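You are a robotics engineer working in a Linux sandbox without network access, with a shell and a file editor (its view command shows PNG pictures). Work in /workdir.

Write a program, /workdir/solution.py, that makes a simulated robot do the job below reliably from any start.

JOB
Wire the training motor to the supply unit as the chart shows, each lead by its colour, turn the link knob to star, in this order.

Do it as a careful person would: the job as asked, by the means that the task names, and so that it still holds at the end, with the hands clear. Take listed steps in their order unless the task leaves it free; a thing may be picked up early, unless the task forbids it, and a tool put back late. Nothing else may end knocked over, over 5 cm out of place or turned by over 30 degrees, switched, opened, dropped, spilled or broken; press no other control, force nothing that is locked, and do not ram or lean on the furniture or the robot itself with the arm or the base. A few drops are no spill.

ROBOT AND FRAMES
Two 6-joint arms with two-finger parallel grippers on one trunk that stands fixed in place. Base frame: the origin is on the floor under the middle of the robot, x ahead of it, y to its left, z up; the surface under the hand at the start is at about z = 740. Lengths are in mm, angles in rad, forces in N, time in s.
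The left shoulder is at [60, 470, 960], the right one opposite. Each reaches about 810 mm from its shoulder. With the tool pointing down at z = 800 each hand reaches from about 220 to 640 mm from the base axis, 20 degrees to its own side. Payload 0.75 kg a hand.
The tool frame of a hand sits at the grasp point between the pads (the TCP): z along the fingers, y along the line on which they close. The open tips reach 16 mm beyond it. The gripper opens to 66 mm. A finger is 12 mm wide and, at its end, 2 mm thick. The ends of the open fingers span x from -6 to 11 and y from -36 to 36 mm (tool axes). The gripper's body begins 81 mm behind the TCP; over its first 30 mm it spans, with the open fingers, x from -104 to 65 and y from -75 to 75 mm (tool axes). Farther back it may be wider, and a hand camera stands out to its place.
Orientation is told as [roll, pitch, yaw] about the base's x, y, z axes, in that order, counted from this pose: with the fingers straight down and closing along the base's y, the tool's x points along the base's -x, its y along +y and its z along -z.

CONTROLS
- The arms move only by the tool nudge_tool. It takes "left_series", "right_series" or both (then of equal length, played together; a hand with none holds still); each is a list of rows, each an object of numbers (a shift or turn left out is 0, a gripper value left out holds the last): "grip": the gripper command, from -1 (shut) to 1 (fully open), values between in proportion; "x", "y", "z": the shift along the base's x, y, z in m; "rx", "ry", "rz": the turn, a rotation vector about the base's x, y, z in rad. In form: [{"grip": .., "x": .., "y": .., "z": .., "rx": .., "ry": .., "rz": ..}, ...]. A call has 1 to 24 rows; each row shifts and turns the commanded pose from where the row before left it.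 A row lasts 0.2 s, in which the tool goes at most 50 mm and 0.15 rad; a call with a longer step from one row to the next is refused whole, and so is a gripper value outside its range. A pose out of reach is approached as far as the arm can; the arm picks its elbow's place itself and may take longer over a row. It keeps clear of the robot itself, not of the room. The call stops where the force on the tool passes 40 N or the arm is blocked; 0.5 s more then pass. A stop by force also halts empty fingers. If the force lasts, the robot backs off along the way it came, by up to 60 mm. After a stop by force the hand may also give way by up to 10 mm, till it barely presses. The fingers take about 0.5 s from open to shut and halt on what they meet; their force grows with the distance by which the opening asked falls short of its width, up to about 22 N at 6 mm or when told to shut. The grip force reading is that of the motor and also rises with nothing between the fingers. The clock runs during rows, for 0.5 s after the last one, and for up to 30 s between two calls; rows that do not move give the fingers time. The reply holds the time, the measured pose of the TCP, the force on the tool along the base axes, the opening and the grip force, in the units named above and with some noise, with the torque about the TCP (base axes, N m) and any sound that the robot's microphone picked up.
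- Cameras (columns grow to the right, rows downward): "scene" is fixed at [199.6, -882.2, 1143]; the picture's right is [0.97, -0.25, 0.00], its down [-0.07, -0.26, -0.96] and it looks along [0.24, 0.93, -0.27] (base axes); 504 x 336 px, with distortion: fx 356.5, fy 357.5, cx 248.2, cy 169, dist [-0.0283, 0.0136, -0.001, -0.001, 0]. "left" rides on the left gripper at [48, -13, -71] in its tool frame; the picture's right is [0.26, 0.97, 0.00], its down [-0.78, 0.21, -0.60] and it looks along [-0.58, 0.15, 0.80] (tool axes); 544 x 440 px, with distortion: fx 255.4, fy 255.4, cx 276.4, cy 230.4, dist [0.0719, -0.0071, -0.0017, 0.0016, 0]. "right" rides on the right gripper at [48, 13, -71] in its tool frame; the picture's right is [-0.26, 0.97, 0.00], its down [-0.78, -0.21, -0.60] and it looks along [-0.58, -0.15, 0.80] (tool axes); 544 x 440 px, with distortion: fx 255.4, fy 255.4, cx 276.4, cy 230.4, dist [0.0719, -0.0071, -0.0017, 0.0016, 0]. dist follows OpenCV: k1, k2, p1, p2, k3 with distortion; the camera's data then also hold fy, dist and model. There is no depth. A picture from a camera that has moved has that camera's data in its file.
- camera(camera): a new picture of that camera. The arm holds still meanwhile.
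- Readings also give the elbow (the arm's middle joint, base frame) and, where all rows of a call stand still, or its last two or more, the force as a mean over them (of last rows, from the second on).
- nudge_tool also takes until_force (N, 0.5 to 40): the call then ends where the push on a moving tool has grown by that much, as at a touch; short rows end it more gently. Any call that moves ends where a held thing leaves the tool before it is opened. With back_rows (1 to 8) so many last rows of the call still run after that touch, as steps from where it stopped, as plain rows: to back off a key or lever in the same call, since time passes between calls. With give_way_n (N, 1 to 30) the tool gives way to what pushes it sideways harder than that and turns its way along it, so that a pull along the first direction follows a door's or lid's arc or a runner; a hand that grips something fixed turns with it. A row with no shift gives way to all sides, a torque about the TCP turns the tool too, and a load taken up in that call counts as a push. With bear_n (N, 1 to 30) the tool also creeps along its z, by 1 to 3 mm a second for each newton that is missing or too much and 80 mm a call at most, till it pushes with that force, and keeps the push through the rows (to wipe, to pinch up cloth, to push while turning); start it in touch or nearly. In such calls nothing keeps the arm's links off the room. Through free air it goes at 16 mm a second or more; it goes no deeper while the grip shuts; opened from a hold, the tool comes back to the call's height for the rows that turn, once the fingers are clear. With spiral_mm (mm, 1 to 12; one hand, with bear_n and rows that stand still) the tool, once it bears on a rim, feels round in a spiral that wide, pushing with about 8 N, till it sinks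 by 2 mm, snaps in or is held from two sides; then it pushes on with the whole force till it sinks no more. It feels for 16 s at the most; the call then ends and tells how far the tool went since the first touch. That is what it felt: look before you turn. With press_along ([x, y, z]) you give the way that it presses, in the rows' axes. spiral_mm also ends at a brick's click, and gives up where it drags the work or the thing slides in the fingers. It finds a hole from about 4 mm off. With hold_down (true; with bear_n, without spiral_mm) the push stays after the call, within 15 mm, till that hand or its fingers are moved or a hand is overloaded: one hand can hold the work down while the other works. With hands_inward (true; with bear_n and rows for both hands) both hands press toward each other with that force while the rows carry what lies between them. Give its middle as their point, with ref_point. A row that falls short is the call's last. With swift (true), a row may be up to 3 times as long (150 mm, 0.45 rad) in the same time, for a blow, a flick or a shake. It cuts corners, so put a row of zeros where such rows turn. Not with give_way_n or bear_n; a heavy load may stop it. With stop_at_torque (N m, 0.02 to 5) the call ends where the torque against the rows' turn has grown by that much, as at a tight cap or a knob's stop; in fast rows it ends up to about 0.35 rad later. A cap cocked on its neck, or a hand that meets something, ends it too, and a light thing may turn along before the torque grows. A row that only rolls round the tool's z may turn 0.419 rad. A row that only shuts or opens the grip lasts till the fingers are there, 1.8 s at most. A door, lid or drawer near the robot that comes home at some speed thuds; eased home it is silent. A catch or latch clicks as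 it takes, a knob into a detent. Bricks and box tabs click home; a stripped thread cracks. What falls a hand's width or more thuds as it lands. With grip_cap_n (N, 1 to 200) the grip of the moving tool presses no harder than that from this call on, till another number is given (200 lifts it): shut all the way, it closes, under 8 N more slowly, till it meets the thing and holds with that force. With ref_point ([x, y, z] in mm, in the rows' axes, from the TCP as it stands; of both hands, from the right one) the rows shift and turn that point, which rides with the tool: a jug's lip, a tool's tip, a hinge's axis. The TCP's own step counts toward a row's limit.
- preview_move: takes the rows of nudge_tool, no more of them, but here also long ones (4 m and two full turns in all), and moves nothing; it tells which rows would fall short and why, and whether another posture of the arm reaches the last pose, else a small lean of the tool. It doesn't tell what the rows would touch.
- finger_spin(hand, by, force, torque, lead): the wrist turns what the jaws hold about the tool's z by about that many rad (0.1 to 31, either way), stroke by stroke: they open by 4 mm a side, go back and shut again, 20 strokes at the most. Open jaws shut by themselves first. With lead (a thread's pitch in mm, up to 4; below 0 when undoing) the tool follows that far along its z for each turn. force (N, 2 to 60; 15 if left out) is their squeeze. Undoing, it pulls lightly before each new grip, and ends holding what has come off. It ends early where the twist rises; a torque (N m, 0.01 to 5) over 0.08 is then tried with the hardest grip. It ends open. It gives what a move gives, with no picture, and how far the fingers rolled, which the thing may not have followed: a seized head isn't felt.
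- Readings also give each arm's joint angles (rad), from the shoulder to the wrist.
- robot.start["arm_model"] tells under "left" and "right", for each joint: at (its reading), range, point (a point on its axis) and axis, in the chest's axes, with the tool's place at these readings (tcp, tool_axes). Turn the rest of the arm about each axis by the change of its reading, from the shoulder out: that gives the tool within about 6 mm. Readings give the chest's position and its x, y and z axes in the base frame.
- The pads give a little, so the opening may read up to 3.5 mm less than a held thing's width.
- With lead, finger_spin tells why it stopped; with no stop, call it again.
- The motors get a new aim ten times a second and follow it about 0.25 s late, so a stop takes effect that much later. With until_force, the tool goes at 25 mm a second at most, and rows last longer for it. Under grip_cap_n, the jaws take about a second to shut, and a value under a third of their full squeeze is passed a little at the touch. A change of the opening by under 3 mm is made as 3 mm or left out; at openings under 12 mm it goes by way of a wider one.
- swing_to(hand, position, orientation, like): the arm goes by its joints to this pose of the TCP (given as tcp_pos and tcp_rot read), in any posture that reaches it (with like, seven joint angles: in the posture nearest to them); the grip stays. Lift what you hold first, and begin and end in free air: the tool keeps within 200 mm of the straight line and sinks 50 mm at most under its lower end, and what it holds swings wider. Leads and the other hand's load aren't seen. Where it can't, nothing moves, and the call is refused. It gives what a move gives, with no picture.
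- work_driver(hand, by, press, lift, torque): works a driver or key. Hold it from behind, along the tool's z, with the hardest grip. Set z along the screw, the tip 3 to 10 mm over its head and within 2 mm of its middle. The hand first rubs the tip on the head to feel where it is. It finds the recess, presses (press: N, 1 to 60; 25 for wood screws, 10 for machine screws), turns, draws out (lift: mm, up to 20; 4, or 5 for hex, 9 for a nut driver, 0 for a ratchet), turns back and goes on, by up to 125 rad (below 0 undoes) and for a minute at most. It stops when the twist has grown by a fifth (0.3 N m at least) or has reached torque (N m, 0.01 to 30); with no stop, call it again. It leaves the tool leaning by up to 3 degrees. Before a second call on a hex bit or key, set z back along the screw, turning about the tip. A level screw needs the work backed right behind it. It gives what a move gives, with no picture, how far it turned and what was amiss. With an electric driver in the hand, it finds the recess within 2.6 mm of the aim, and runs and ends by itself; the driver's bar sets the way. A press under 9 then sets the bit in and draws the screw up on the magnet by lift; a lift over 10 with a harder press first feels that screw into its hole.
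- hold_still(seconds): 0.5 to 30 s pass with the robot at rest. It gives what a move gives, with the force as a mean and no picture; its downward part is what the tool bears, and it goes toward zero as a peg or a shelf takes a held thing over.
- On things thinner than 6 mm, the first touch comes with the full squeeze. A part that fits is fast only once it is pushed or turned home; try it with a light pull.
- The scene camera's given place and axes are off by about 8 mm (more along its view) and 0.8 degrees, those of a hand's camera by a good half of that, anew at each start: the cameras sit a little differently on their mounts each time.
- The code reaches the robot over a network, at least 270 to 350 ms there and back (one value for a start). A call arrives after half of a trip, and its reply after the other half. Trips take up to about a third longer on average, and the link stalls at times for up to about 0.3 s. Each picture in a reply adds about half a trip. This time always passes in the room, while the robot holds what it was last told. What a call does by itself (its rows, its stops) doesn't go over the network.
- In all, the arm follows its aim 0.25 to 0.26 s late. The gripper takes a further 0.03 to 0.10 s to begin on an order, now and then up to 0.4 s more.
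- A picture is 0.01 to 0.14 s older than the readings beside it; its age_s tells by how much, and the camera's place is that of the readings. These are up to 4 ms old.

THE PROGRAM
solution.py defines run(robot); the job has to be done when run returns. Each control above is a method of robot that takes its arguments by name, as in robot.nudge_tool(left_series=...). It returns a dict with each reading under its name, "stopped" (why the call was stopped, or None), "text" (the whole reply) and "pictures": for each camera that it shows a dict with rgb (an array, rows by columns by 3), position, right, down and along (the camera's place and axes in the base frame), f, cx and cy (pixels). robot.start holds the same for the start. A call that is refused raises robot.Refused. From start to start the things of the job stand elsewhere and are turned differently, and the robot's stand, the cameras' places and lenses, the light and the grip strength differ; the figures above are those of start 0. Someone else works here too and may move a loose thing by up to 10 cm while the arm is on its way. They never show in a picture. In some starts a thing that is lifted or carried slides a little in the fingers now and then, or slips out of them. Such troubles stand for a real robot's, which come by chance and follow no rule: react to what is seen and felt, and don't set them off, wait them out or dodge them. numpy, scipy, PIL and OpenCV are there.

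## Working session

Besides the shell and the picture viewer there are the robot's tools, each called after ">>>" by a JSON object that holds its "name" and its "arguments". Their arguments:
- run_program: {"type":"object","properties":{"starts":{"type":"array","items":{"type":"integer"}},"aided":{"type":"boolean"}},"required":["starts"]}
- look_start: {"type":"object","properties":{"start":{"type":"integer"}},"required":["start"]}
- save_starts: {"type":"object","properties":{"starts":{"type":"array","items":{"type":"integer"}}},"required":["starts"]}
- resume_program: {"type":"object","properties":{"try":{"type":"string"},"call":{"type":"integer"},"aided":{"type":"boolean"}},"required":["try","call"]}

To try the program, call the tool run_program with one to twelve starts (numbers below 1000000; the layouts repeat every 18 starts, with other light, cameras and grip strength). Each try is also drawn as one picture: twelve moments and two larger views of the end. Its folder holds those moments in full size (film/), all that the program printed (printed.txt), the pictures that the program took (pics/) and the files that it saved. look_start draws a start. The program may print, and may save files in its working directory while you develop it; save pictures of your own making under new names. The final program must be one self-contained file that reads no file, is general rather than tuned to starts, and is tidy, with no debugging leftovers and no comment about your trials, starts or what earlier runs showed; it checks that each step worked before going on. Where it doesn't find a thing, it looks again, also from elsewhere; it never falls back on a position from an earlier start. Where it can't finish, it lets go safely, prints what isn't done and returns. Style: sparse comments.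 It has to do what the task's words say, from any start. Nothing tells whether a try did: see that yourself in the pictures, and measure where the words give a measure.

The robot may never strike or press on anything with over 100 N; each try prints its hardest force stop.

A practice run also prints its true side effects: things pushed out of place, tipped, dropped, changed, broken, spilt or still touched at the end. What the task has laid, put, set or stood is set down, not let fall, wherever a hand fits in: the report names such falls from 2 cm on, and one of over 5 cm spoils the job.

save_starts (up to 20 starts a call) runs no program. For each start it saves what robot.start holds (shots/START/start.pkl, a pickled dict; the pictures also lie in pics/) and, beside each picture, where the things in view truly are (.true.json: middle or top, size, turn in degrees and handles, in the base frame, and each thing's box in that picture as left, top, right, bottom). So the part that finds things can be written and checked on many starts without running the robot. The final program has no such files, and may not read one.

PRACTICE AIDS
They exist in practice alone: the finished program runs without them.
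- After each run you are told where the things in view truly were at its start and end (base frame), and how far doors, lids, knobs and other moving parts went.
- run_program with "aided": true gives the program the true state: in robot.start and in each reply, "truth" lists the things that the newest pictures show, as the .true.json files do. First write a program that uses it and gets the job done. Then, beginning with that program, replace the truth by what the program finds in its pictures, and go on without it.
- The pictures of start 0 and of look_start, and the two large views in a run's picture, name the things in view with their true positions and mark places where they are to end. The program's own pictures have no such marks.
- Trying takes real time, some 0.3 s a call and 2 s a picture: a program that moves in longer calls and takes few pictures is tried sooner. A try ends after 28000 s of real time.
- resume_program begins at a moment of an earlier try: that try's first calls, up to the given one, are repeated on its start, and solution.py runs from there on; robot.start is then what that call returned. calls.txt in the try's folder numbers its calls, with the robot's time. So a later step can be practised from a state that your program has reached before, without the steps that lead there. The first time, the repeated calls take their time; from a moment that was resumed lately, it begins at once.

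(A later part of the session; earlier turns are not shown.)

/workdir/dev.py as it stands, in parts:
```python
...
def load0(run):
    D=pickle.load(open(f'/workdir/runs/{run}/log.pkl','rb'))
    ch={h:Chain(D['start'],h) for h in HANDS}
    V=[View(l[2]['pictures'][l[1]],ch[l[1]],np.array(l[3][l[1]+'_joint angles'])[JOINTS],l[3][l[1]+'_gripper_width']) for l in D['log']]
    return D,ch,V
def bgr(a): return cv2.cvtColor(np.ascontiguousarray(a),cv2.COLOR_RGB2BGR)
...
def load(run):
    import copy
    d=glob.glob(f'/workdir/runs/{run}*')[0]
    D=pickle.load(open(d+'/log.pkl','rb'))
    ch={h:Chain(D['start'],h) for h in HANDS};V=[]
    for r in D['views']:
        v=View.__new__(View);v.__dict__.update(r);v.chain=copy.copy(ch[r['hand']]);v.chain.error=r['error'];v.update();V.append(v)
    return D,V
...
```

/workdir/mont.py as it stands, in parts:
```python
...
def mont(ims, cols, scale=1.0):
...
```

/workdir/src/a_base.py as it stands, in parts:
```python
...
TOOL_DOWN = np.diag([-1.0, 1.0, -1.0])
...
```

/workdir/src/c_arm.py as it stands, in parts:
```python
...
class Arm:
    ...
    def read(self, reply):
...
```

```bash
cd /workdir; sed 's/ lag \[[^]]*\]//' runs/009*/log.txt; python3 -c "
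import pickle
for r in ('008','009'):
  D=pickle.load(open(f'runs/{r}_start0/log.pkl','rb'))
  print({k for c in D['calls'] for k in c[2]})"
```

```text
[0] start [491.5  133.37 800.66] F [-6.1  2.4  1.2] [0.05, 0.1, 0.11] w 12.0 [([507.0, 131.0, 789.0], -89.0, 91)] [] 38.1
[1] f 3 d [ 0.72  0.3  -0.31] [ 0.21  0.18 -0.21] dF [ 0.2 -2.2 -1. ] [([507.0, 131.0, 789.0], -90.0, 91)] []
[2] f 6 d [ 3.05  0.8  -0.86] [ 0.39  0.08 -0.32] dF [ 0.9 -4.7 -2.8] [([510.0, 132.0, 788.0], -90.0, 91)] []
[3] f 9 d [ 4.04  0.87 -1.04] [ 0.45  0.03 -0.33] dF [-6.3 -3.  -1.5] [([511.0, 132.0, 788.0], -90.0, 91)] []
[4] f 12 d [ 4.78  0.93 -1.06] [ 0.5   0.02 -0.4 ] dF [-8.7 -1.3 -2.6] [([512.0, 132.0, 788.0], -90.0, 91)] []
[5] f 15 d [ 7.18  0.83 -0.78] [ 0.43 -0.28 -0.44] dF [-10.8  -0.9  -7.5] [([514.0, 132.0, 788.0], -93.0, 90)] []
[6] f 18 d [ 7.52  0.94 -0.58] [ 0.52 -0.16 -0.6 ] dF [-17.6   0.4  -5.4] [([514.0, 132.0, 788.0], -94.0, 90)] []
[7] f 22 d [ 8.15  0.88 -0.38] [ 0.59 -0.09 -0.39] dF [-19.8   0.5  -5.3] [([515.0, 131.0, 788.0], -95.0, 90)] []
[8] f 26 d [ 8.64  0.8  -0.3 ] [ 0.62 -0.15 -0.46] dF [-26.2   1.6  -5.6] [([515.0, 131.0, 788.0], -97.0, 89)] []
[9] f 29 d [ 8.96  0.66 -0.04] [ 0.69 -0.13 -0.56] dF [-28.3   1.7  -6.2] [([515.0, 131.0, 788.0], -98.0, 89)] []
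[10] f 32 d [ 8.53  0.08 -0.12] [ 0.87 -0.02 -0.86] dF [ 5.5 -3.9 -0.2] [([515.0, 131.0, 788.0], -98.0, 89)] ['stops so far: 1, the hardest at 40 N', 'stopped in row 3 (left hand): the force on the tool passed its limit at 40 N (the readings are from after the stop); the commanded pose is now the measured one']
[11] f 34 d [ 8.69  0.21 -0.26] [ 0.83 -0.05 -0.83] dF [ 9.1 -7.3  0. ] [([515.0, 131.0, 788.0], -98.0, 89)] ['stops so far: 1, the hardest at 40 N']
[12] f 20 d [ 8.09 -0.36 -0.04] [ 0.69  0.72 -0.41] dF [4.6 4.3 4.5] [([515.0, 131.0, 788.0], -99.0, 89)] ['stops so far: 1, the hardest at 40 N']
[13] f 10 d [ 6.6  -2.28 -4.66] [ 0.61  1.54 -0.29] dF [8.7 7.1 8.5] [([513.0, 130.0, 786.0], -63.0, 96)] ['stops so far: 1, the hardest at 40 N']
[14] f 0 d [ 6.34 -2.26 -5.08] [ 0.46  1.65 -0.01] dF [ 4.3 -2.4 -2.2] [([513.0, 130.0, 786.0], -60.0, 97)] ['stops so far: 2, the hardest at 40 N', 'stopped in row 3 (left hand): the arm was blocked; the commanded pose is now the measured one']
[15] f -2 d [ 6.21 -2.27 -5.11] [0.04 1.46 0.26] dF [ 17.9 -11.3  -3.5] [([513.0, 130.0, 786.0], -60.0, 97)] ['stops so far: 2, the hardest at 40 N']
[16] f -4 d [ 6.22 -2.12 -5.21] [-0.02  1.21  0.2 ] dF [ 20.4 -11.2  -4.3] [([513.0, 130.0, 786.0], -59.0, 97)] ['stops so far: 2, the hardest at 40 N']
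[17] f -6 d [ 6.19 -1.99 -5.21] [-0.25  1.15  0.23] dF [19.  -7.7 -1.9] [([513.0, 130.0, 786.0], -60.0, 97)] ['stops so far: 2, the hardest at 40 N']
[18] f -8 d [ 6.01 -1.86 -5.04] [-0.17  1.19  0.31] dF [21.4 -9.9 -4.3] [([513.0, 130.0, 786.0], -60.0, 97)] ['stops so far: 2, the hardest at 40 N']
[19] f -10 d [ 5.86 -1.87 -5.01] [-0.28  1.19  0.26] dF [23.5 -9.4 -3.8] [([513.0, 130.0, 786.0], -60.0, 97)] ['stops so far: 2, the hardest at 40 N']
[20] f -12 d [ 5.88 -1.8  -4.94] [-0.29  1.2   0.32] dF [24.4 -9.2 -3.4] [([513.0, 130.0, 786.0], -61.0, 97)] ['stops so far: 2, the hardest at 40 N']
[21] f -14 d [ 5.44 -1.55 -4.92] [-0.18  1.34  0.38] dF [22.7 -7.3 -1.2] [([512.0, 130.0, 786.0], -61.0, 97)] ['stops so far: 2, the hardest at 40 N']
[22] view 0 in
[23] relax [491.28 126.14 792.74] F [-9.9  5.7  2.8] [-0.09, -0.08, 0.01] w 12.0 [([506.0, 125.0, 783.0], -59.0, 97)] ['stops so far: 2, the hardest at 40 N'] 72.3
[24] open [495.23 129.22 793.51] F [-7.1  4.1  2.6] [0.09, 0.06, 0.05] w 24.1 [([504.0, 144.0, 747.0], -158.0, 88)] ['stops so far: 2, the hardest at 40 N'] 73.5
[25] view 1 open
{'right_mean force', 'left_mean force', 'right_tcp_pos', 'right_joint angles', 'left_moment', 'right_contact_force', 'left_joint angles', 'right_elbow', 'taken', 'left_tcp_pos', 'chest axes', 'right_moment', 'left_elbow', 'left_contact_force', 'stopped', 'right_finger_force', 'chest position', 'left_finger_force', 'text', "left joints allow a turn about the tool's z of", 'time_s', 'left_tcp_rot', 'right_tcp_rot', 'right_gripper_width', 'left_gripper_width', 'truth'}
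{'right_mean force', 'left_mean force', 'right_tcp_pos', 'right_joint angles', 'left_moment', 'right_contact_force', 'left_joint angles', 'right_elbow', 'taken', 'stopped in row 3 (left hand)', 'left_tcp_pos', 'chest axes', 'right_moment', 'left_elbow', 'left_contact_force', 'stopped', 'right_finger_force', 'stops so far', 'chest position', 'left_finger_force', 'text', "left joints allow a turn about the tool's z of", 'time_s', 'left_tcp_rot', 'right_tcp_rot', 'right_gripper_width', 'left_gripper_width', 'truth'}
```

```bash
cd /workdir; ls; ls runs; cat src/a_base.py src/b_calib.py src/c_arm.py
```

```text
dev.py
devhead.py
err0.py
exp_head.py
fit1.py
kin0.py
lib0.py
mks0.py
mont.py
pics
runs
sfm.py
sfm2.py
shots
show.py
solution.py
src
start0
t1.py
t10.py
t11.py
t2.py
t3.py
t4.py
t5.py
t6.py
t7.py
t8.py
t9.py
v
002_start1
003_start0
004_start0
004_start11
005_start0
006_start0
007_start0
008_start0
009_start0
"""Wire the training motor to the supply unit as the chart shows, then turn the link knob to star."""
import itertools

import cv2
import numpy as np
from scipy import ndimage, sparse
from scipy.optimize import least_squares
from scipy.sparse.linalg import spsolve
from scipy.spatial.transform import Rotation

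HANDS = ("left", "right")
JOINTS = [0, 1, 3, 4, 5, 6]
UP = np.array([0.0, 0.0, 1.0])
TOOL_DOWN = np.diag([-1.0, 1.0, -1.0])


def unit(v):
    v = np.asarray(v, float)
    return v / np.linalg.norm(v, axis=-1, keepdims=True)


def turn(vector):
    return Rotation.from_rotvec(vector).as_matrix()


def turn_between(a, b):
    return Rotation.from_matrix(b @ a.T).as_rotvec()


def attitude(roll=0.0, pitch=0.0, yaw=0.0):
    return Rotation.from_euler("xyz", [roll, pitch, yaw]).as_matrix() @ TOOL_DOWN


def skew(v):
    return np.cross(np.eye(3), v[..., None, :])


class Chain:
    """An arm's kinematics, with the errors of its joint readings and of its camera's mount."""

    def __init__(self, start, hand):
        model = start["arm_model"][hand]
        chest = np.array(start["chest position"], float)
        self.at = np.array(model["at"])[JOINTS]
        self.limits = np.array(model["range"])[JOINTS]
        self.points = np.array(model["point"])[JOINTS] + chest
        self.axes = unit(np.array(model["axis"])[JOINTS])
        self.tcp = np.array(model["tcp"]) + chest
        self.tool = Rotation.from_matrix(np.array(model["tool_axes"]).T).as_matrix()
        place, axes = camera_pose(start["pictures"][hand])
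        self.mount = self.tool.T @ (place - self.tcp), self.tool.T @ axes
        self.error = np.zeros(12)

    def links(self, q):
        R, t, points, axes = np.eye(3), np.zeros(3), [], []
        for point, axis, step in zip(self.points, self.axes, turn(self.axes * (q - self.at)[:, None])):
            points.append(R @ point + t)
            axes.append(R @ axis)
            t = t + R @ (point - step @ point)
            R = R @ step
        return R @ self.tcp + t, R @ self.tool, np.array(points), np.array(axes)

    def pose(self, q):
        return self.links(q)[:2]

    def true_pose(self, q):
        return self.pose(q + self.error[:6])

    def solve(self, p, R, q):
        """The joints near q for this pose, or None where it is out of reach."""
        q = np.array(q, float)
        for _ in range(40):
            p0, R0, points, axes = self.links(q)
            miss = np.r_[p - p0, 200 * turn_between(R0, R)]
            if np.linalg.norm(miss) < 0.005:
                return q
            J = np.r_[np.cross(axes, p0 - points).T, 200 * axes.T]
            step = np.linalg.solve(J.T @ J + 4 * np.eye(6), J.T @ miss)
            q += step * min(1.0, 0.4 / np.abs(step).max())
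        return None

    def camera(self, q):
        p, R = self.true_pose(q)
        return p + R @ (self.mount[0] + self.error[6:9]), R @ turn(self.error[9:]) @ self.mount[1]

    def camera_slopes(self, q):
        """How the camera's place and turn change with each of the twelve errors."""
        _, R, points, axes = self.links(q + self.error[:6])
        place, none = self.camera(q)[0], np.zeros((3, 3))
        return np.block([[np.cross(axes, place - points).T, R, none], [axes.T, none, R]])


def camera_pose(picture):
    axes = np.column_stack([picture[k] for k in ("right", "down", "along")])
    return np.array(picture["position"], float), Rotation.from_matrix(axes).as_matrix()


class View:
    """A hand camera's picture with the joints at which it was taken."""

    def __init__(self, picture, chain, q, opening):
        self.rgb, self.chain, self.opening = picture["rgb"], chain, opening
        self.f = np.array([picture["f"], picture.get("fy", picture["f"])])
        self.centre = np.array([picture["cx"], picture["cy"]])
        self.dist = np.array(picture.get("dist", np.zeros(5)), float)
        place, axes = camera_pose(picture)
        R = axes @ chain.mount[1].T
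        exact = chain.solve(place - R @ chain.mount[0], R, q)
        self.q = q if exact is None else exact
        self.update()

    def update(self):
        self.place, self.axes = self.chain.camera(self.q)
        self.tcp, self.tool = self.chain.true_pose(self.q)

    def project(self, points):
        local = (np.asarray(points, float) - self.place) @ self.axes
        n = local[..., :2] / np.maximum(local[..., 2:], 1e-3)
        x, y = n[..., 0], n[..., 1]
        r2 = np.minimum(x * x + y * y, 4.0)
        k1, k2, p1, p2, k3 = self.dist
        s = 1 + r2 * (k1 + r2 * (k2 + r2 * k3))
        bent = np.stack([x * s + 2 * p1 * x * y + p2 * (r2 + 2 * x * x),
                         y * s + 2 * p2 * x * y + p1 * (r2 + 2 * y * y)], -1)
        return np.clip(bent * self.f + self.centre, -1e4, 1e4)

    def straighten(self, pixels):
        K = np.array([[self.f[0], 0, self.centre[0]], [0, self.f[1], self.centre[1]], [0, 0, 1]])
        pixels = np.asarray(pixels, float).reshape(-1, 1, 2)
        return cv2.undistortPointsIter(pixels, K, self.dist, None, None, (3, 20, 1e-8))[:, 0]

    def rays(self, straight):
        return unit(np.c_[straight, np.ones(len(straight))] @ self.axes.T)

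    def inside(self, pixels, margin=2):
        rows, columns = self.rgb.shape[:2]
        return ((pixels >= margin) & (pixels <= np.array([columns, rows]) - 1 - margin)).all(-1)


# Calibration: the joint readings and camera mounts are fitted to features seen from many poses.

ERROR_SPREAD = np.r_[np.radians([1, 1, 1, 2.5, 2.5, 2.5]), [4.0] * 3, np.radians([0.5] * 3)]
VIEW_SPREAD = np.r_[[0.15] * 3, np.radians([0.04] * 3)]


def find_features(view, hidden):
    grey = cv2.cvtColor(view.rgb, cv2.COLOR_RGB2GRAY)
    free = 255 * (1 - cv2.dilate(hidden.astype(np.uint8), np.ones((13, 13))))
    points, marks = cv2.SIFT_create(900, contrastThreshold=0.02).detectAndCompute(grey, free)
    if len(points) < 10:
        return None
    spots = view.straighten(np.array([p.pt for p in points]) - 0.25)
    return spots, np.sqrt(marks / marks.sum(1, keepdims=True)), np.array([p.size for p in points])


def link_features(views, features, matches, gate):
    parent = {}

    def root(a):
        while parent.setdefault(a, a) != a:
            parent[a] = a = parent[parent[a]]
        return a

    for (i, j), pairs in matches.items():
        first, second = features[i][0][pairs[:, 0]], features[j][0][pairs[:, 1]]
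        a, b, base = views[i].rays(first), views[j].rays(second), views[j].place - views[i].place
        normal = np.cross(a, b)
        area = np.linalg.norm(normal, axis=1) + 1e-9
        s, t = (np.sum(np.cross(base, d) * normal, 1) / area ** 2 for d in (b, a))
        size = features[i][2][pairs[:, 0]] * s / (features[j][2][pairs[:, 1]] * t + 1e-9)
        good = (np.minimum(s, t) > 40) & (s < 900) & (np.abs(normal @ base) / area < gate * s)
        good &= (size > 0.55) & (size < 1.8)
        if good.sum() < 8:
            continue
        if gate > 0.01:
            _, agree = cv2.findEssentialMat(first[good], second[good], np.eye(3), cv2.RANSAC, 0.999, 0.004)
            if agree is None or agree.sum() < 14:
                continue
            good[good] = agree[:, 0] > 0
        for p, q in pairs[good]:
            parent[root((i, p))] = root((j, q))
    tracks = {}
    for a in list(parent):
        tracks.setdefault(root(a), []).append(a)
    return [t for t in tracks.values() if len({a[0] for a in t}) >= max(3, 0.8 * len(t))]


def adjust(chains, views, features, tracks, coarse):
    """Bundle adjustment; returns how many sightings agree, per view."""
    seen_in = np.array([a[0] for t in tracks for a in t])
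    mark = np.repeat(np.arange(len(tracks)), [len(t) for t in tracks])
    spots = np.array([features[i][0][k] for t in tracks for i, k in t])
    owner = np.array([chains.index(v.chain) for v in views])
    rays = unit(np.einsum("nij,nj->ni", np.array([v.axes for v in views])[seen_in], np.c_[spots, np.ones(len(spots))]))
    across = np.eye(3) - rays[:, :, None] * rays[:, None]
    A, b = np.tile(1e-6 * np.eye(3), (len(tracks), 1, 1)), np.zeros((len(tracks), 3, 1))
    np.add.at(A, mark, across)
    np.add.at(b, mark, across @ np.array([v.place for v in views])[seen_in, :, None])
    marks = np.linalg.solve(A, b)[..., 0]
    shake = np.zeros((len(views), 6))
    n_arm, n_view = 12 * len(chains), 6 * len(views)
    columns = np.c_[12 * owner[seen_in, None] + np.arange(12), n_arm + 6 * seen_in[:, None] + np.arange(6),
                    n_arm + n_view + 3 * mark[:, None] + np.arange(3)]
    prior = 1 / np.r_[np.tile(ERROR_SPREAD, len(chains)), np.tile(VIEW_SPREAD, len(views)), np.full(marks.size, 100)] ** 2
    focal = views[0].f[0]
    for step in range(16 if coarse else 8):
        places = (np.array([v.place for v in views]) + shake[:, :3])[seen_in]
        axes = (turn(shake[:, 3:]) @ np.array([v.axes for v in views]))[seen_in]
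        slopes = np.array([v.chain.camera_slopes(v.q) for v in views])[seen_in]
        reach = marks[mark] - places
        local = np.einsum("nji,nj->ni", axes, reach)
        depth = np.maximum(local[:, 2:], 20)
        miss = (local[:, :2] / depth - spots) * focal
        size = np.linalg.norm(miss, axis=1)
        scale = max(0.5, 15 * 0.7 ** step) if coarse else 0.5
        weight = (local[:, 2] > 20) / np.sqrt(1 + (size / scale) ** 2) / max(0.4, scale / 2)
        J = np.zeros((len(mark), 2, 3))
        J[:, 0, 0] = J[:, 1, 1] = focal / depth[:, 0]
        J[:, :, 2] = -focal * local[:, :2] / depth ** 2
        by_mark = J @ axes.transpose(0, 2, 1) * weight[:, None, None]
        by_view = np.concatenate([-by_mark, by_mark @ skew(reach)], 2)
        J = sparse.csr_matrix((np.concatenate([by_view @ slopes, by_view, by_mark], 2).ravel(),
                               (np.repeat(np.arange(2 * len(mark)), 21), np.repeat(columns, 2, 0).ravel())),
                              shape=(2 * len(mark), len(prior)))
        now = np.r_[np.concatenate([c.error for c in chains]), shake.ravel(), np.zeros(marks.size)]
        change = spsolve((J.T @ J + sparse.diags(prior)).tocsc(), -J.T @ (miss * weight[:, None]).ravel() - prior * now)
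        for k, chain in enumerate(chains):
            chain.error = chain.error + change[12 * k:12 * k + 12]
        shake += change[n_arm:n_arm + n_view].reshape(-1, 6)
        marks += change[n_arm + n_view:].reshape(-1, 3)
        for view in views:
            view.update()
    return np.bincount(seen_in[size < 1], minlength=len(views))


def calibrate(chains, views, hidden):
    """Fits the errors of both arms; returns how many sightings bear out each view."""
    features = [find_features(v, h) for v, h in zip(views, hidden)]
    matcher, matches = cv2.BFMatcher(), {}
    for i, j in itertools.combinations([k for k, f in enumerate(features) if f], 2):
        pairs = [(a.queryIdx, a.trainIdx) for a, b in matcher.knnMatch(features[i][1], features[j][1], k=2)
                 if a.distance < 0.8 * b.distance]
        if len(pairs) >= 8:
            matches[i, j] = np.array(pairs)
    support = np.zeros(len(views), int)
    for gate in (0.15, 0.03, 0.005):
        tracks = link_features(views, features, matches, gate)
        if len(tracks) < 20:
            break
        support = adjust(chains, views, features, tracks, gate > 0.01)
    return support


# Motion: true poses are turned into joint aims that allow for each joint's friction.

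PLAY = np.radians([0.25, 0.72, 0.45, 0.15, 0.12, 0.15])
SAG = np.radians([0.0, -0.5, -1.0, 0.0, 0.2, 0.0])
FULL_OPENING = 66.0
REACH = 588.0


class Trouble(Exception):
    """A step that did not work."""


class Arm:
    def __init__(self, robot, hand):
        self.robot, self.hand, self.side = robot, hand, 1 if hand == "left" else -1
        self.chain = Chain(robot.start, hand)
        self.play = np.zeros(6)
        self.read(robot.start)

    def read(self, reply):
        joints = np.array(reply[self.hand + "_joint angles"])[JOINTS]
        p, _, points, axes = self.chain.links(joints)
        J = np.cross(axes, p - points).T
        self.q = joints + J.T @ np.linalg.solve(J @ J.T + 4e4 * np.eye(3), reply[self.hand + "_tcp_pos"] - p)
        self.force = np.array(reply[self.hand + "_contact_force"], float)
        self.opening = reply[self.hand + "_gripper_width"]
        self.reply = reply

    @property
    def pose(self):
        return self.chain.true_pose(self.q)

    def stretch(self, p, R):
        """The distance from the shoulder to the wrist at this pose."""
        chain = self.chain
        return np.linalg.norm(p - R[:, 2] * np.linalg.norm(chain.tcp - chain.points[4]) - chain.points[1])

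    def joints_for(self, p, R, near):
        q = self.chain.solve(p, R, near + self.chain.error[:6]) if self.stretch(p, R) < REACH + 12 else None
        if q is None or (q < self.chain.limits[:, 0] + 0.05).any() or (q > self.chain.limits[:, 1] - 0.05).any():
            raise Trouble(f"the {self.hand} arm cannot reach {np.round(p)}")
        return q - self.chain.error[:6]

    def nudge(self, rows, **options):
        self.read(self.robot.nudge_tool(**{self.hand + "_series": rows}, **options))
        return self.reply["stopped"]

    def rows_for(self, aims):
        poses = [self.chain.pose(aim) for aim in aims]
        rows = []
        for (p0, R0), (p1, R1) in zip(poses, poses[1:]):
            shift, twist = p1 - p0, turn_between(R0, R1)
            n = int(max(np.linalg.norm(shift) / 48, np.linalg.norm(twist) / 0.145)) + 1
            rows += [dict(zip(("x", "y", "z", "rx", "ry", "rz"), map(float, np.r_[shift / 1000, twist] / n)))] * n
        return rows

    def follow(self, path, **options):
        """Runs through a list of joint positions; returns why it stopped, or None."""
        last, play = self.q, self.play
        aims = [last + SAG + play]
        for q in path:
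            play = np.clip(play + 15 * (q - last), -PLAY, PLAY)
            aims.append(q + SAG + play)
            last = q
        rows, before = self.rows_for(aims), self.q
        for k in range(0, len(rows), 24):
            stopped = self.nudge(rows[k:k + 24], **options)
            if stopped:
                self.play = np.zeros(6)
                return stopped
        slipped = (np.abs(self.q - before) > 0.003) & (np.abs(play) == PLAY)
        self.play = np.where(slipped, play, np.clip(play + last - self.q, -PLAY, PLAY))
        return None

    def line(self, poses, step=35.0):
        """Joint positions along straight lines through the poses, slowing toward the end."""
        path, q = [], self.q
        p0, R0 = self.pose
        for k, (p1, R1) in enumerate(poses):
            twist = turn_between(R0, R1)
            n = int(max(np.linalg.norm(p1 - p0) / step, np.linalg.norm(twist) / 0.13)) + 1
            shares = np.arange(1, n + 1) / n
            if k == len(poses) - 1:
                shares = np.r_[shares[:-1], 1 - np.array([0.45, 0.15, 0]) / n]
            for s in shares:
                q = self.joints_for(p0 + s * (p1 - p0), turn(s * twist) @ R0, q)
                path.append(q)
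            p0, R0 = p1, R1
        return path

    def move(self, p, R, via=(), step=35.0, within=None, **options):
        stopped = self.follow(self.line([*via, (np.asarray(p, float), R)], step), **options)
        for _ in range(4 if within else 0):
            if stopped or np.linalg.norm(self.pose[0] - p) < within:
                break
            stopped = self.follow(self.line([(np.asarray(p, float), R)]), **options)
        return stopped

    def grip(self, opening, **options):
        self.nudge([{"grip": float(np.clip(2 * opening / FULL_OPENING - 1, -1, 1))}], **options)

    def look(self):
        picture = self.robot.camera(camera=self.hand)["pictures"][self.hand]
        return View(picture, self.chain, self.q, self.opening)
```

```bash
cd /workdir; cat devhead.py exp_head.py dev.py show.py mks0.py err0.py; sed -n '/^def go/,$p' solution.py
```

```text
import pickle, time
LOG = dict(views=[], calls=[], notes=[])
_TXT = open("log.txt", "w")
np.set_printoptions(precision=2, suppress=True, linewidth=220)
def note(*a):
    _TXT.write(f"[{len(LOG['calls'])}] " + " ".join(str(round(float(x), 2)) if isinstance(x, (float, np.floating)) else str(x) for x in a) + "\n"); _TXT.flush()
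def keep(tag, view, **info):
    LOG["views"].append(dict(tag=tag, call=len(LOG["calls"]), rgb=view.rgb, f=view.f, centre=view.centre, dist=view.dist, q=view.q, opening=view.opening,
        hand="left" if view.chain.points[0][1] > 0 else "right", error=view.chain.error.copy(), **info))
    note("view", len(LOG["views"]) - 1, tag)
class Recorder:
    def __init__(self, robot):
        self._r = robot; self.start = robot.start; self.Refused = robot.Refused; LOG["start"] = dict(robot.start)
    def __getattr__(self, name):
        f = getattr(self._r, name)
        def g(**k):
            o = f(**k)
            LOG["calls"].append((name, k, {a: b for a, b in o.items() if a != "pictures"}))
            return o
        return g
def dump():
    pickle.dump(LOG, open("log.pkl", "wb"))
def run(robot):
    robot=Recorder(robot)
    try: go(robot)
    finally: dump()
def tr(a,name='grey plug',sg=1):
    t=[x for x in a.reply.get('truth',[]) if x['name']==name and x['centre'][1]*sg>0]
    return [(x['centre'],x['yaw'],x['tilt']) for x in t]
def extra(a): return [l for l in a.reply['text'].split('\n') if not l.startswith(('left','right','chest','time'))]
def rep(a,*s): note(*s,a.pose[0],'F',a.force,a.reply[a.hand+'_moment'],'w',a.opening,tr(a),extra(a),a.reply['time_s'])
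import glob,pickle,time,sys,json
for f in sorted(glob.glob('/workdir/src/*.py')): exec(compile(open(f).read(),f,'exec'))
from mont import mont
np.set_printoptions(precision=2,suppress=True,linewidth=220)
def load0(run):
    D=pickle.load(open(f'/workdir/runs/{run}/log.pkl','rb'))
    ch={h:Chain(D['start'],h) for h in HANDS}
    V=[View(l[2]['pictures'][l[1]],ch[l[1]],np.array(l[3][l[1]+'_joint angles'])[JOINTS],l[3][l[1]+'_gripper_width']) for l in D['log']]
    return D,ch,V
def bgr(a): return cv2.cvtColor(np.ascontiguousarray(a),cv2.COLOR_RGB2BGR)
def errstr(e): return f'off {np.degrees(e[:6])} cam {e[6:9]} {np.degrees(e[9:])}'
def load(run):
    import copy
    d=glob.glob(f'/workdir/runs/{run}*')[0]
    D=pickle.load(open(d+'/log.pkl','rb'))
    ch={h:Chain(D['start'],h) for h in HANDS};V=[]
    for r in D['views']:
        v=View.__new__(View);v.__dict__.update(r);v.chain=copy.copy(ch[r['hand']]);v.chain.error=r['error'];v.update();V.append(v)
    return D,V
def note(*a): print(*a)
def keep(*a,**k): pass
exec(open('dev.py').read())
D,V=load(sys.argv[1]); cols=int(sys.argv[2]); sc=float(sys.argv[3])
idx=[int(a) for a in sys.argv[4:]] or range(len(V))
ims=[]
for i in idx:
    im=bgr(V[i].rgb); cv2.putText(im,f'{i} {V[i].tag}',(4,16),0,.6,(0,0,255),2); ims.append(im)
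cv2.imwrite('v/a.png',mont(ims,cols,sc))
import pickle,sys,numpy as np
s=pickle.load(open(f'/workdir/shots/{sys.argv[1]}/start.pkl','rb'))
print('S0=',{'arm_model':s['arm_model'],'chest position':s['chest position'],'pictures':{h:{k:[float(x) for x in s['pictures'][h][k]] for k in('position','right','down','along')} for h in('left','right')}})
ERR= {'left': [-0.00589, -0.00011, -0.00472, 0.01781, 0.01949, 0.00828, 3.05877, -0.25511, -1.48486, 0.00809, -0.00557, -0.00048], 'right': [-0.00951, -0.00284, 0.00144, 0.02001, 0.022, -0.0416, 0.62101, -1.15399, 3.93794, -0.01038, -0.00747, -0.00136]}
def go(robot):
    D=robot.start
    robot.start={**S0,**{k:v for k,v in D.items() if k not in('pictures','arm_model')}}
    a=Arm(robot,'left'); a.chain.error=np.array(ERR['left']); c=a.chain
    K=np.array([90,170,200,45,130,30.])
    rep(a,'start')
    p0,R0=a.pose; F0=np.array([-6.3,4.2,1.7]); hold=np.array([-34.88,0,22.41])
    lag0=np.radians([-0.25,0.08,-1.75,-0.27,0.22,0.19]); aim=a.q+lag0
    lag0=np.radians([-0.3,0.15,-1.95,-0.15,0.5,0.1])
    x=np.array([1.,0,0])
    for f in (3,6,9,12,15,18,22,26,29,32,34,20,10,0,-2,-4,-6,-8,-10,-12,-14):
        s=(a.pose[0]-p0)@x
        q=a.joints_for(p0+(s+.7*np.sign(f))*x,R0,a.q)
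        p,R,P,A=c.links(q+c.error[:6]); Jv=np.cross(A,p+R@hold-P)/1e3
        new=q+(lag0 if f>0 else SAG if f==0 else 2*SAG-lag0)+Jv@(f*x)/K
        a.nudge(a.rows_for([aim+(new-aim)*t for t in(0,.33,.66,1)])); aim=new
        note('f',f,'d',a.pose[0]-p0,np.degrees(turn_between(R0,a.pose[1])),'dF',a.force-F0,'lag',np.degrees(aim-a.q-lag0),tr(a),extra(a))
        if f<0 and (a.pose[0]-p0)@x<2: break
    keep('in',a.look())
    new=a.q+SAG
    a.nudge(a.rows_for([aim+(new-aim)*t for t in(0,.33,.66,1)])); rep(a,'relax')
    a.grip(24); rep(a,'open'); keep('open',a.look())
S0= {'arm_model': {'left': {'at': [1.06221, 0.37961, 0.0, 0.906, 0.00122, 1.8785, 1.05784], 'range': [[-3.05433, 3.05433], [-1.81514, 1.22173], [0.0, 0.0], [0.03491, 3.10669], [-3.05433, 3.05433], [-1.8326, 2.19911], [-3.05433, 3.05433]], 'point': [[60.0, 470.0, -48.1], [60.0, 470.0, 0.0], [60.0, 470.0, 0.0], [141.1, 324.6, 256.6], [234.5, 156.9, 312.8], [281.2, 73.1, 341.0], [280.0, 75.1, 236.3]], 'axis': [[0.0, 0.0, -1.0], [0.8734, 0.4869, 0.0], [0.0, 0.0, 0.0], [0.8734, 0.4869, 0.0], [-0.4673, 0.8382, -0.2814], [0.8736, 0.4866, -0.0011], [0.012, -0.0191, 0.9997]], 'slides': [False, False, False, False, False, False, False], 'tcp': [278.9, 77.0, 141.3], 'tool_axes': [[-0.9999, 0.0039, 0.0112], [0.0041, 0.9998, 0.0191], [-0.0112, 0.0191, -0.9998]]}, 'right': {'at': [0.86917, 0.1021, 0.0, 1.24128, 0.00052, 1.81881, 0.86621], 'range': [[-3.05433, 3.05433], [-1.81514, 1.22173], [0.0, 0.0], [0.03491, 3.10669], [-3.05433, 3.05433], [-1.8326, 2.19911], [-3.05433, 3.05433]], 'point': [[60.0, -470.0, -48.0], [60.0, -470.0, 0.0], [60.0, -470.0, 0.0], [118.0, -401.4, 292.4], [243.7, -252.6, 337.5], [306.6, -178.2, 360.0], [305.2, -179.8, 255.3]], 'axis': [[0.0, 0.0, 1.0], [-0.7638, 0.6454, 0.0], [0.0, 0.0, 0.0], [-0.7638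, 0.6454, 0.0], [0.6288, 0.7441, 0.2255], [-0.7639, 0.6453, 0.0005], [-0.0136, -0.0153, -0.9998]], 'slides': [False, False, False, False, False, False, False], 'tcp': [303.9, -181.2, 160.3], 'tool_axes': [[-0.9999, -0.0023, 0.0129], [-0.0025, 0.9999, -0.0153], [-0.0128, -0.0153, -0.9998]]}}, 'chest position': [0.1, 0.0, 959.9], 'pictures': {'left': {'position': [232.0, 62.1, 1171.6], 'right': [-0.2521, 0.9674, 0.0231], 'down': [0.7839, 0.1901, 0.5911], 'along': [0.5674, 0.1671, -0.8062]}, 'right': {'position': [258.1, -168.0, 1191.8], 'right': [0.2533, 0.9673, -0.0168], 'down': [0.7847, -0.1953, 0.5883], 'along': [0.5658, -0.1621, -0.8085]}}}
```

View /workdir/start0/pics/000_scene.png

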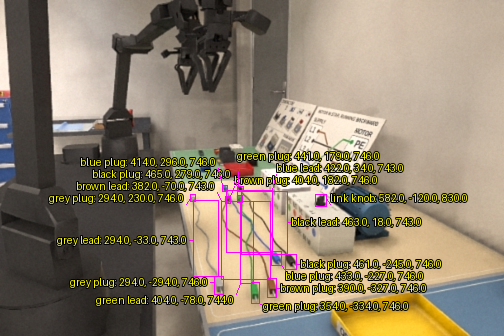

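View /workdir/start0/pics/000_left.png

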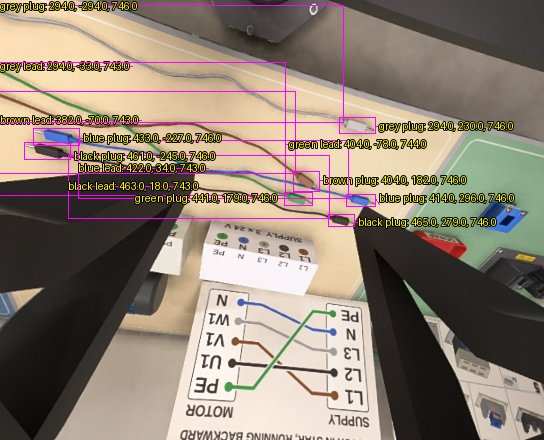

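```bash
cd /workdir; cat mont.py; ls runs/004_start0 runs/004_start0/pics | head -30; ls shots/0 shots/0/pics; python -c "
import json;d=json.load(open('shots/0/pics/000_scene.true.json')) if __import__('os').path.exists('shots/0/pics/000_scene.true.json') else None;print(d)"
```

```text
import sys, cv2, numpy as np
def mont(ims, cols, scale=1.0):
    ims=[cv2.resize(i,None,fx=scale,fy=scale,interpolation=cv2.INTER_CUBIC if scale>1 else cv2.INTER_AREA) for i in ims]
    h=max(i.shape[0] for i in ims); w=max(i.shape[1] for i in ims)
    rows=(len(ims)+cols-1)//cols
    o=np.zeros((rows*h,cols*w,3),np.uint8)
    for k,i in enumerate(ims):
        if i.ndim==2: i=cv2.cvtColor(i,cv2.COLOR_GRAY2BGR)
        o[(k//cols)*h:(k//cols)*h+i.shape[0],(k%cols)*w:(k%cols)*w+i.shape[1]]=i
    return o
if __name__=='__main__':
    out=sys.argv[1]; cols=int(sys.argv[2]); sc=float(sys.argv[3])
    cv2.imwrite(out,mont([cv2.imread(f) for f in sys.argv[4:]],cols,sc))
runs/004_start0:
calls.txt
dat.pkl
err.pkl
feat.pkl
film
film.png
log.pkl
pics
printed.txt
sfm.pkl
solution.py

runs/004_start0/pics:
000_left.json
000_left.png
000_right.json
000_right.png
000_scene.json
000_scene.png
004_left.json
004_left.png
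006_left.json
006_left.png
009_left.json
009_left.png
011_left.json
011_left.png
014_left.json
014_left.png
shots/0:
pics
start.pkl

shots/0/pics:
000_left.json
000_left.png
000_left.true.json
000_right.json
000_right.png
000_right.true.json
000_scene.json
000_scene.png
000_scene.true.json
{'time_s': 0.0, 'things': [{'name': 'brown lead', 'centre': [382.0, -70.0, 743.0], 'corners': [[393.0, 152.0, 746.0], [394.0, -296.0, 746.0], [394.0, -296.0, 746.0], [393.0, 152.0, 746.0]], 'top_z': 746.0, 'box': [221, 201, 270, 279]}, {'name': 'brown plug', 'centre': [404.0, 182.0, 746.0], 'size': [13.0, 13.0, 48.0], 'yaw': -11.0, 'tilt': 90, 'foot_top_z': [740.0, 753.0], 'box': [225, 196, 230, 203]}, {'name': 'brown plug', 'centre': [390.0, -327.0, 746.0], 'size': [13.0, 13.0, 48.0], 'yaw': 40.0, 'tilt': 90, 'foot_top_z': [740.0, 753.0], 'box': [267, 278, 276, 297]}, {'name': 'black lead', 'centre': [463.0, 18.0, 743.0], 'corners': [[465.0, 247.0, 746.0], [461.0, -213.0, 746.0], [461.0, -213.0, 746.0], [465.0, 247.0, 746.0]], 'top_z': 746.0, 'box': [241, 191, 287, 254]}, {'name': 'black plug', 'centre': [465.0, 279.0, 746.0], 'size': [13.0, 13.0, 48.0], 'yaw': 46.0, 'tilt': 90, 'foot_top_z': [740.0, 753.0], 'box': [237, 186, 243, 191]}, {'name': 'black plug', 'centre': [461.0, -245.0, 746.0], 'size': [13.0, 13.0, 48.0], 'yaw': 55.0, 'tilt': 90, 'foot_top_z': [740.0, 753.0], 'box': [285, 254, 296, 269]}, {'name': 'grey lead', 'centre': [294.0, -33.0, 743.0], 'corners': [[294.0, 198.0, 746.0], [294.0, -262.0, 746.0], [294.0, -262.0, 746.0], [294.0, 198.0, 746.0]], 'top_z': 746.0, 'box': [193, 200, 218, 276]}, {'name': 'grey plug', 'centre': [294.0, 230.0, 746.0], 'size': [13.0, 13.0, 48.0], 'yaw': 50.0, 'tilt': 90, 'foot_top_z': [740.0, 753.0], 'box': [190, 194, 195, 201]}, {'name': 'grey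 plug', 'centre': [294.0, -294.0, 746.0], 'size': [13.0, 13.0, 48.0], 'yaw': 46.0, 'tilt': 90, 'foot_top_z': [740.0, 753.0], 'box': [214, 276, 223, 294]}, {'name': 'blue lead', 'centre': [422.0, 34.0, 743.0], 'corners': [[414.0, 264.0, 746.0], [432.0, -195.0, 746.0], [432.0, -195.0, 746.0], [414.0, 264.0, 746.0]], 'top_z': 746.0, 'box': [226, 190, 272, 252]}, {'name': 'blue plug', 'centre': [414.0, 296.0, 746.0], 'size': [13.0, 13.0, 48.0], 'yaw': 80.0, 'tilt': 90, 'foot_top_z': [740.0, 753.0], 'box': [222, 185, 227, 191]}, {'name': 'blue plug', 'centre': [433.0, -227.0, 746.0], 'size': [13.0, 13.0, 48.0], 'yaw': 91.0, 'tilt': 90, 'foot_top_z': [740.0, 753.0], 'box': [271, 251, 281, 265]}, {'name': 'green lead', 'centre': [404.0, -78.0, 744.0], 'corners': [[359.0, -302.0, 746.0], [359.0, -302.0, 746.0], [438.0, 147.0, 746.0], [438.0, 147.0, 746.0]], 'top_z': 746.0, 'box': [240, 201, 253, 283]}, {'name': 'green plug', 'centre': [441.0, 179.0, 746.0], 'size': [13.0, 13.0, 48.0], 'yaw': 155.0, 'tilt': 90, 'foot_top_z': [740.0, 753.0], 'box': [237, 195, 242, 202]}, {'name': 'green plug', 'centre': [354.0, -334.0, 746.0], 'size': [13.0, 13.0, 48.0], 'yaw': -29.0, 'tilt': 90, 'foot_top_z': [740.0, 753.0], 'box': [251, 282, 259, 303]}, {'name': 'link knob', 'centre': [582.0, -120.0, 830.0], 'handles': [[582.0, -120.0, 835.0]], 'moves': 'turns', 'axis': [0.0, 0.0, -1.0], 'pivot': [582.0, -120.0, 820.0], 'now': -45.0, 'shut_open': [-45.0, 45.0], 'box': [315, 194, 326, 206]}]}
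```

```bash
cd /workdir; cat > t12.py <<'E'
exec(open('dev.py').read())
D,ch,V=load0('004_start11')
E=pickle.load(open('runs/004_start11/err.pkl','rb'));print(E)
print(len(V))
cv2.imwrite('v/a.png',mont([bgr(v.rgb) for v in V[:12]],4,0.9))
for i,v in enumerate(V[:12]): print(i,v.tcp,Rotation.from_matrix(v.tool@TOOL_DOWN).as_euler('xyz'),v.opening)
E
python t12.py
```

```text
{'left': array([-0.02, -0.01,  0.01, -0.01,  0.06,  0.04,  6.52,  0.66, -4.79, -0.  , -0.01, -0.  ]), 'right': array([ 0.  , -0.01,  0.  ,  0.04, -0.01, -0.06, -2.73,  0.82, -0.31,  0.01,  0.  , -0.  ])}
68
0 [387.95 312.12 861.31] [ 0.25 -0.15 -0.26] 65.9
1 [443.78 150.78 931.86] [-0.28  0.14  0.03] 65.9
2 [362.87 268.45 885.87] [-0.03 -0.25 -0.1 ] 65.9
3 [336.23 107.47 969.28] [-0.13 -0.07  1.54] 65.9
4 [471.43 246.93 926.8 ] [-0.13 -0.25  0.47] 65.9
5 [307.19 190.56 916.67] [-0.25  0.06  0.36] 65.9
6 [408.78 105.78 985.71] [ 0.02 -0.03  0.81] 65.9
7 [327.07 273.81 958.25] [ 0.18 -0.23  0.3 ] 65.9
8 [336.91 222.27 981.96] [ 0.28 -0.25 -0.01] 65.9
9 [455.91 152.49 938.16] [-0.28  0.06  1.34] 65.9
10 [446.39 294.22 953.49] [-0.16  0.15 -0.28] 65.9
11 [420.17  80.9  900.1 ] [-0.29 -0.17 -0.08] 65.9
```

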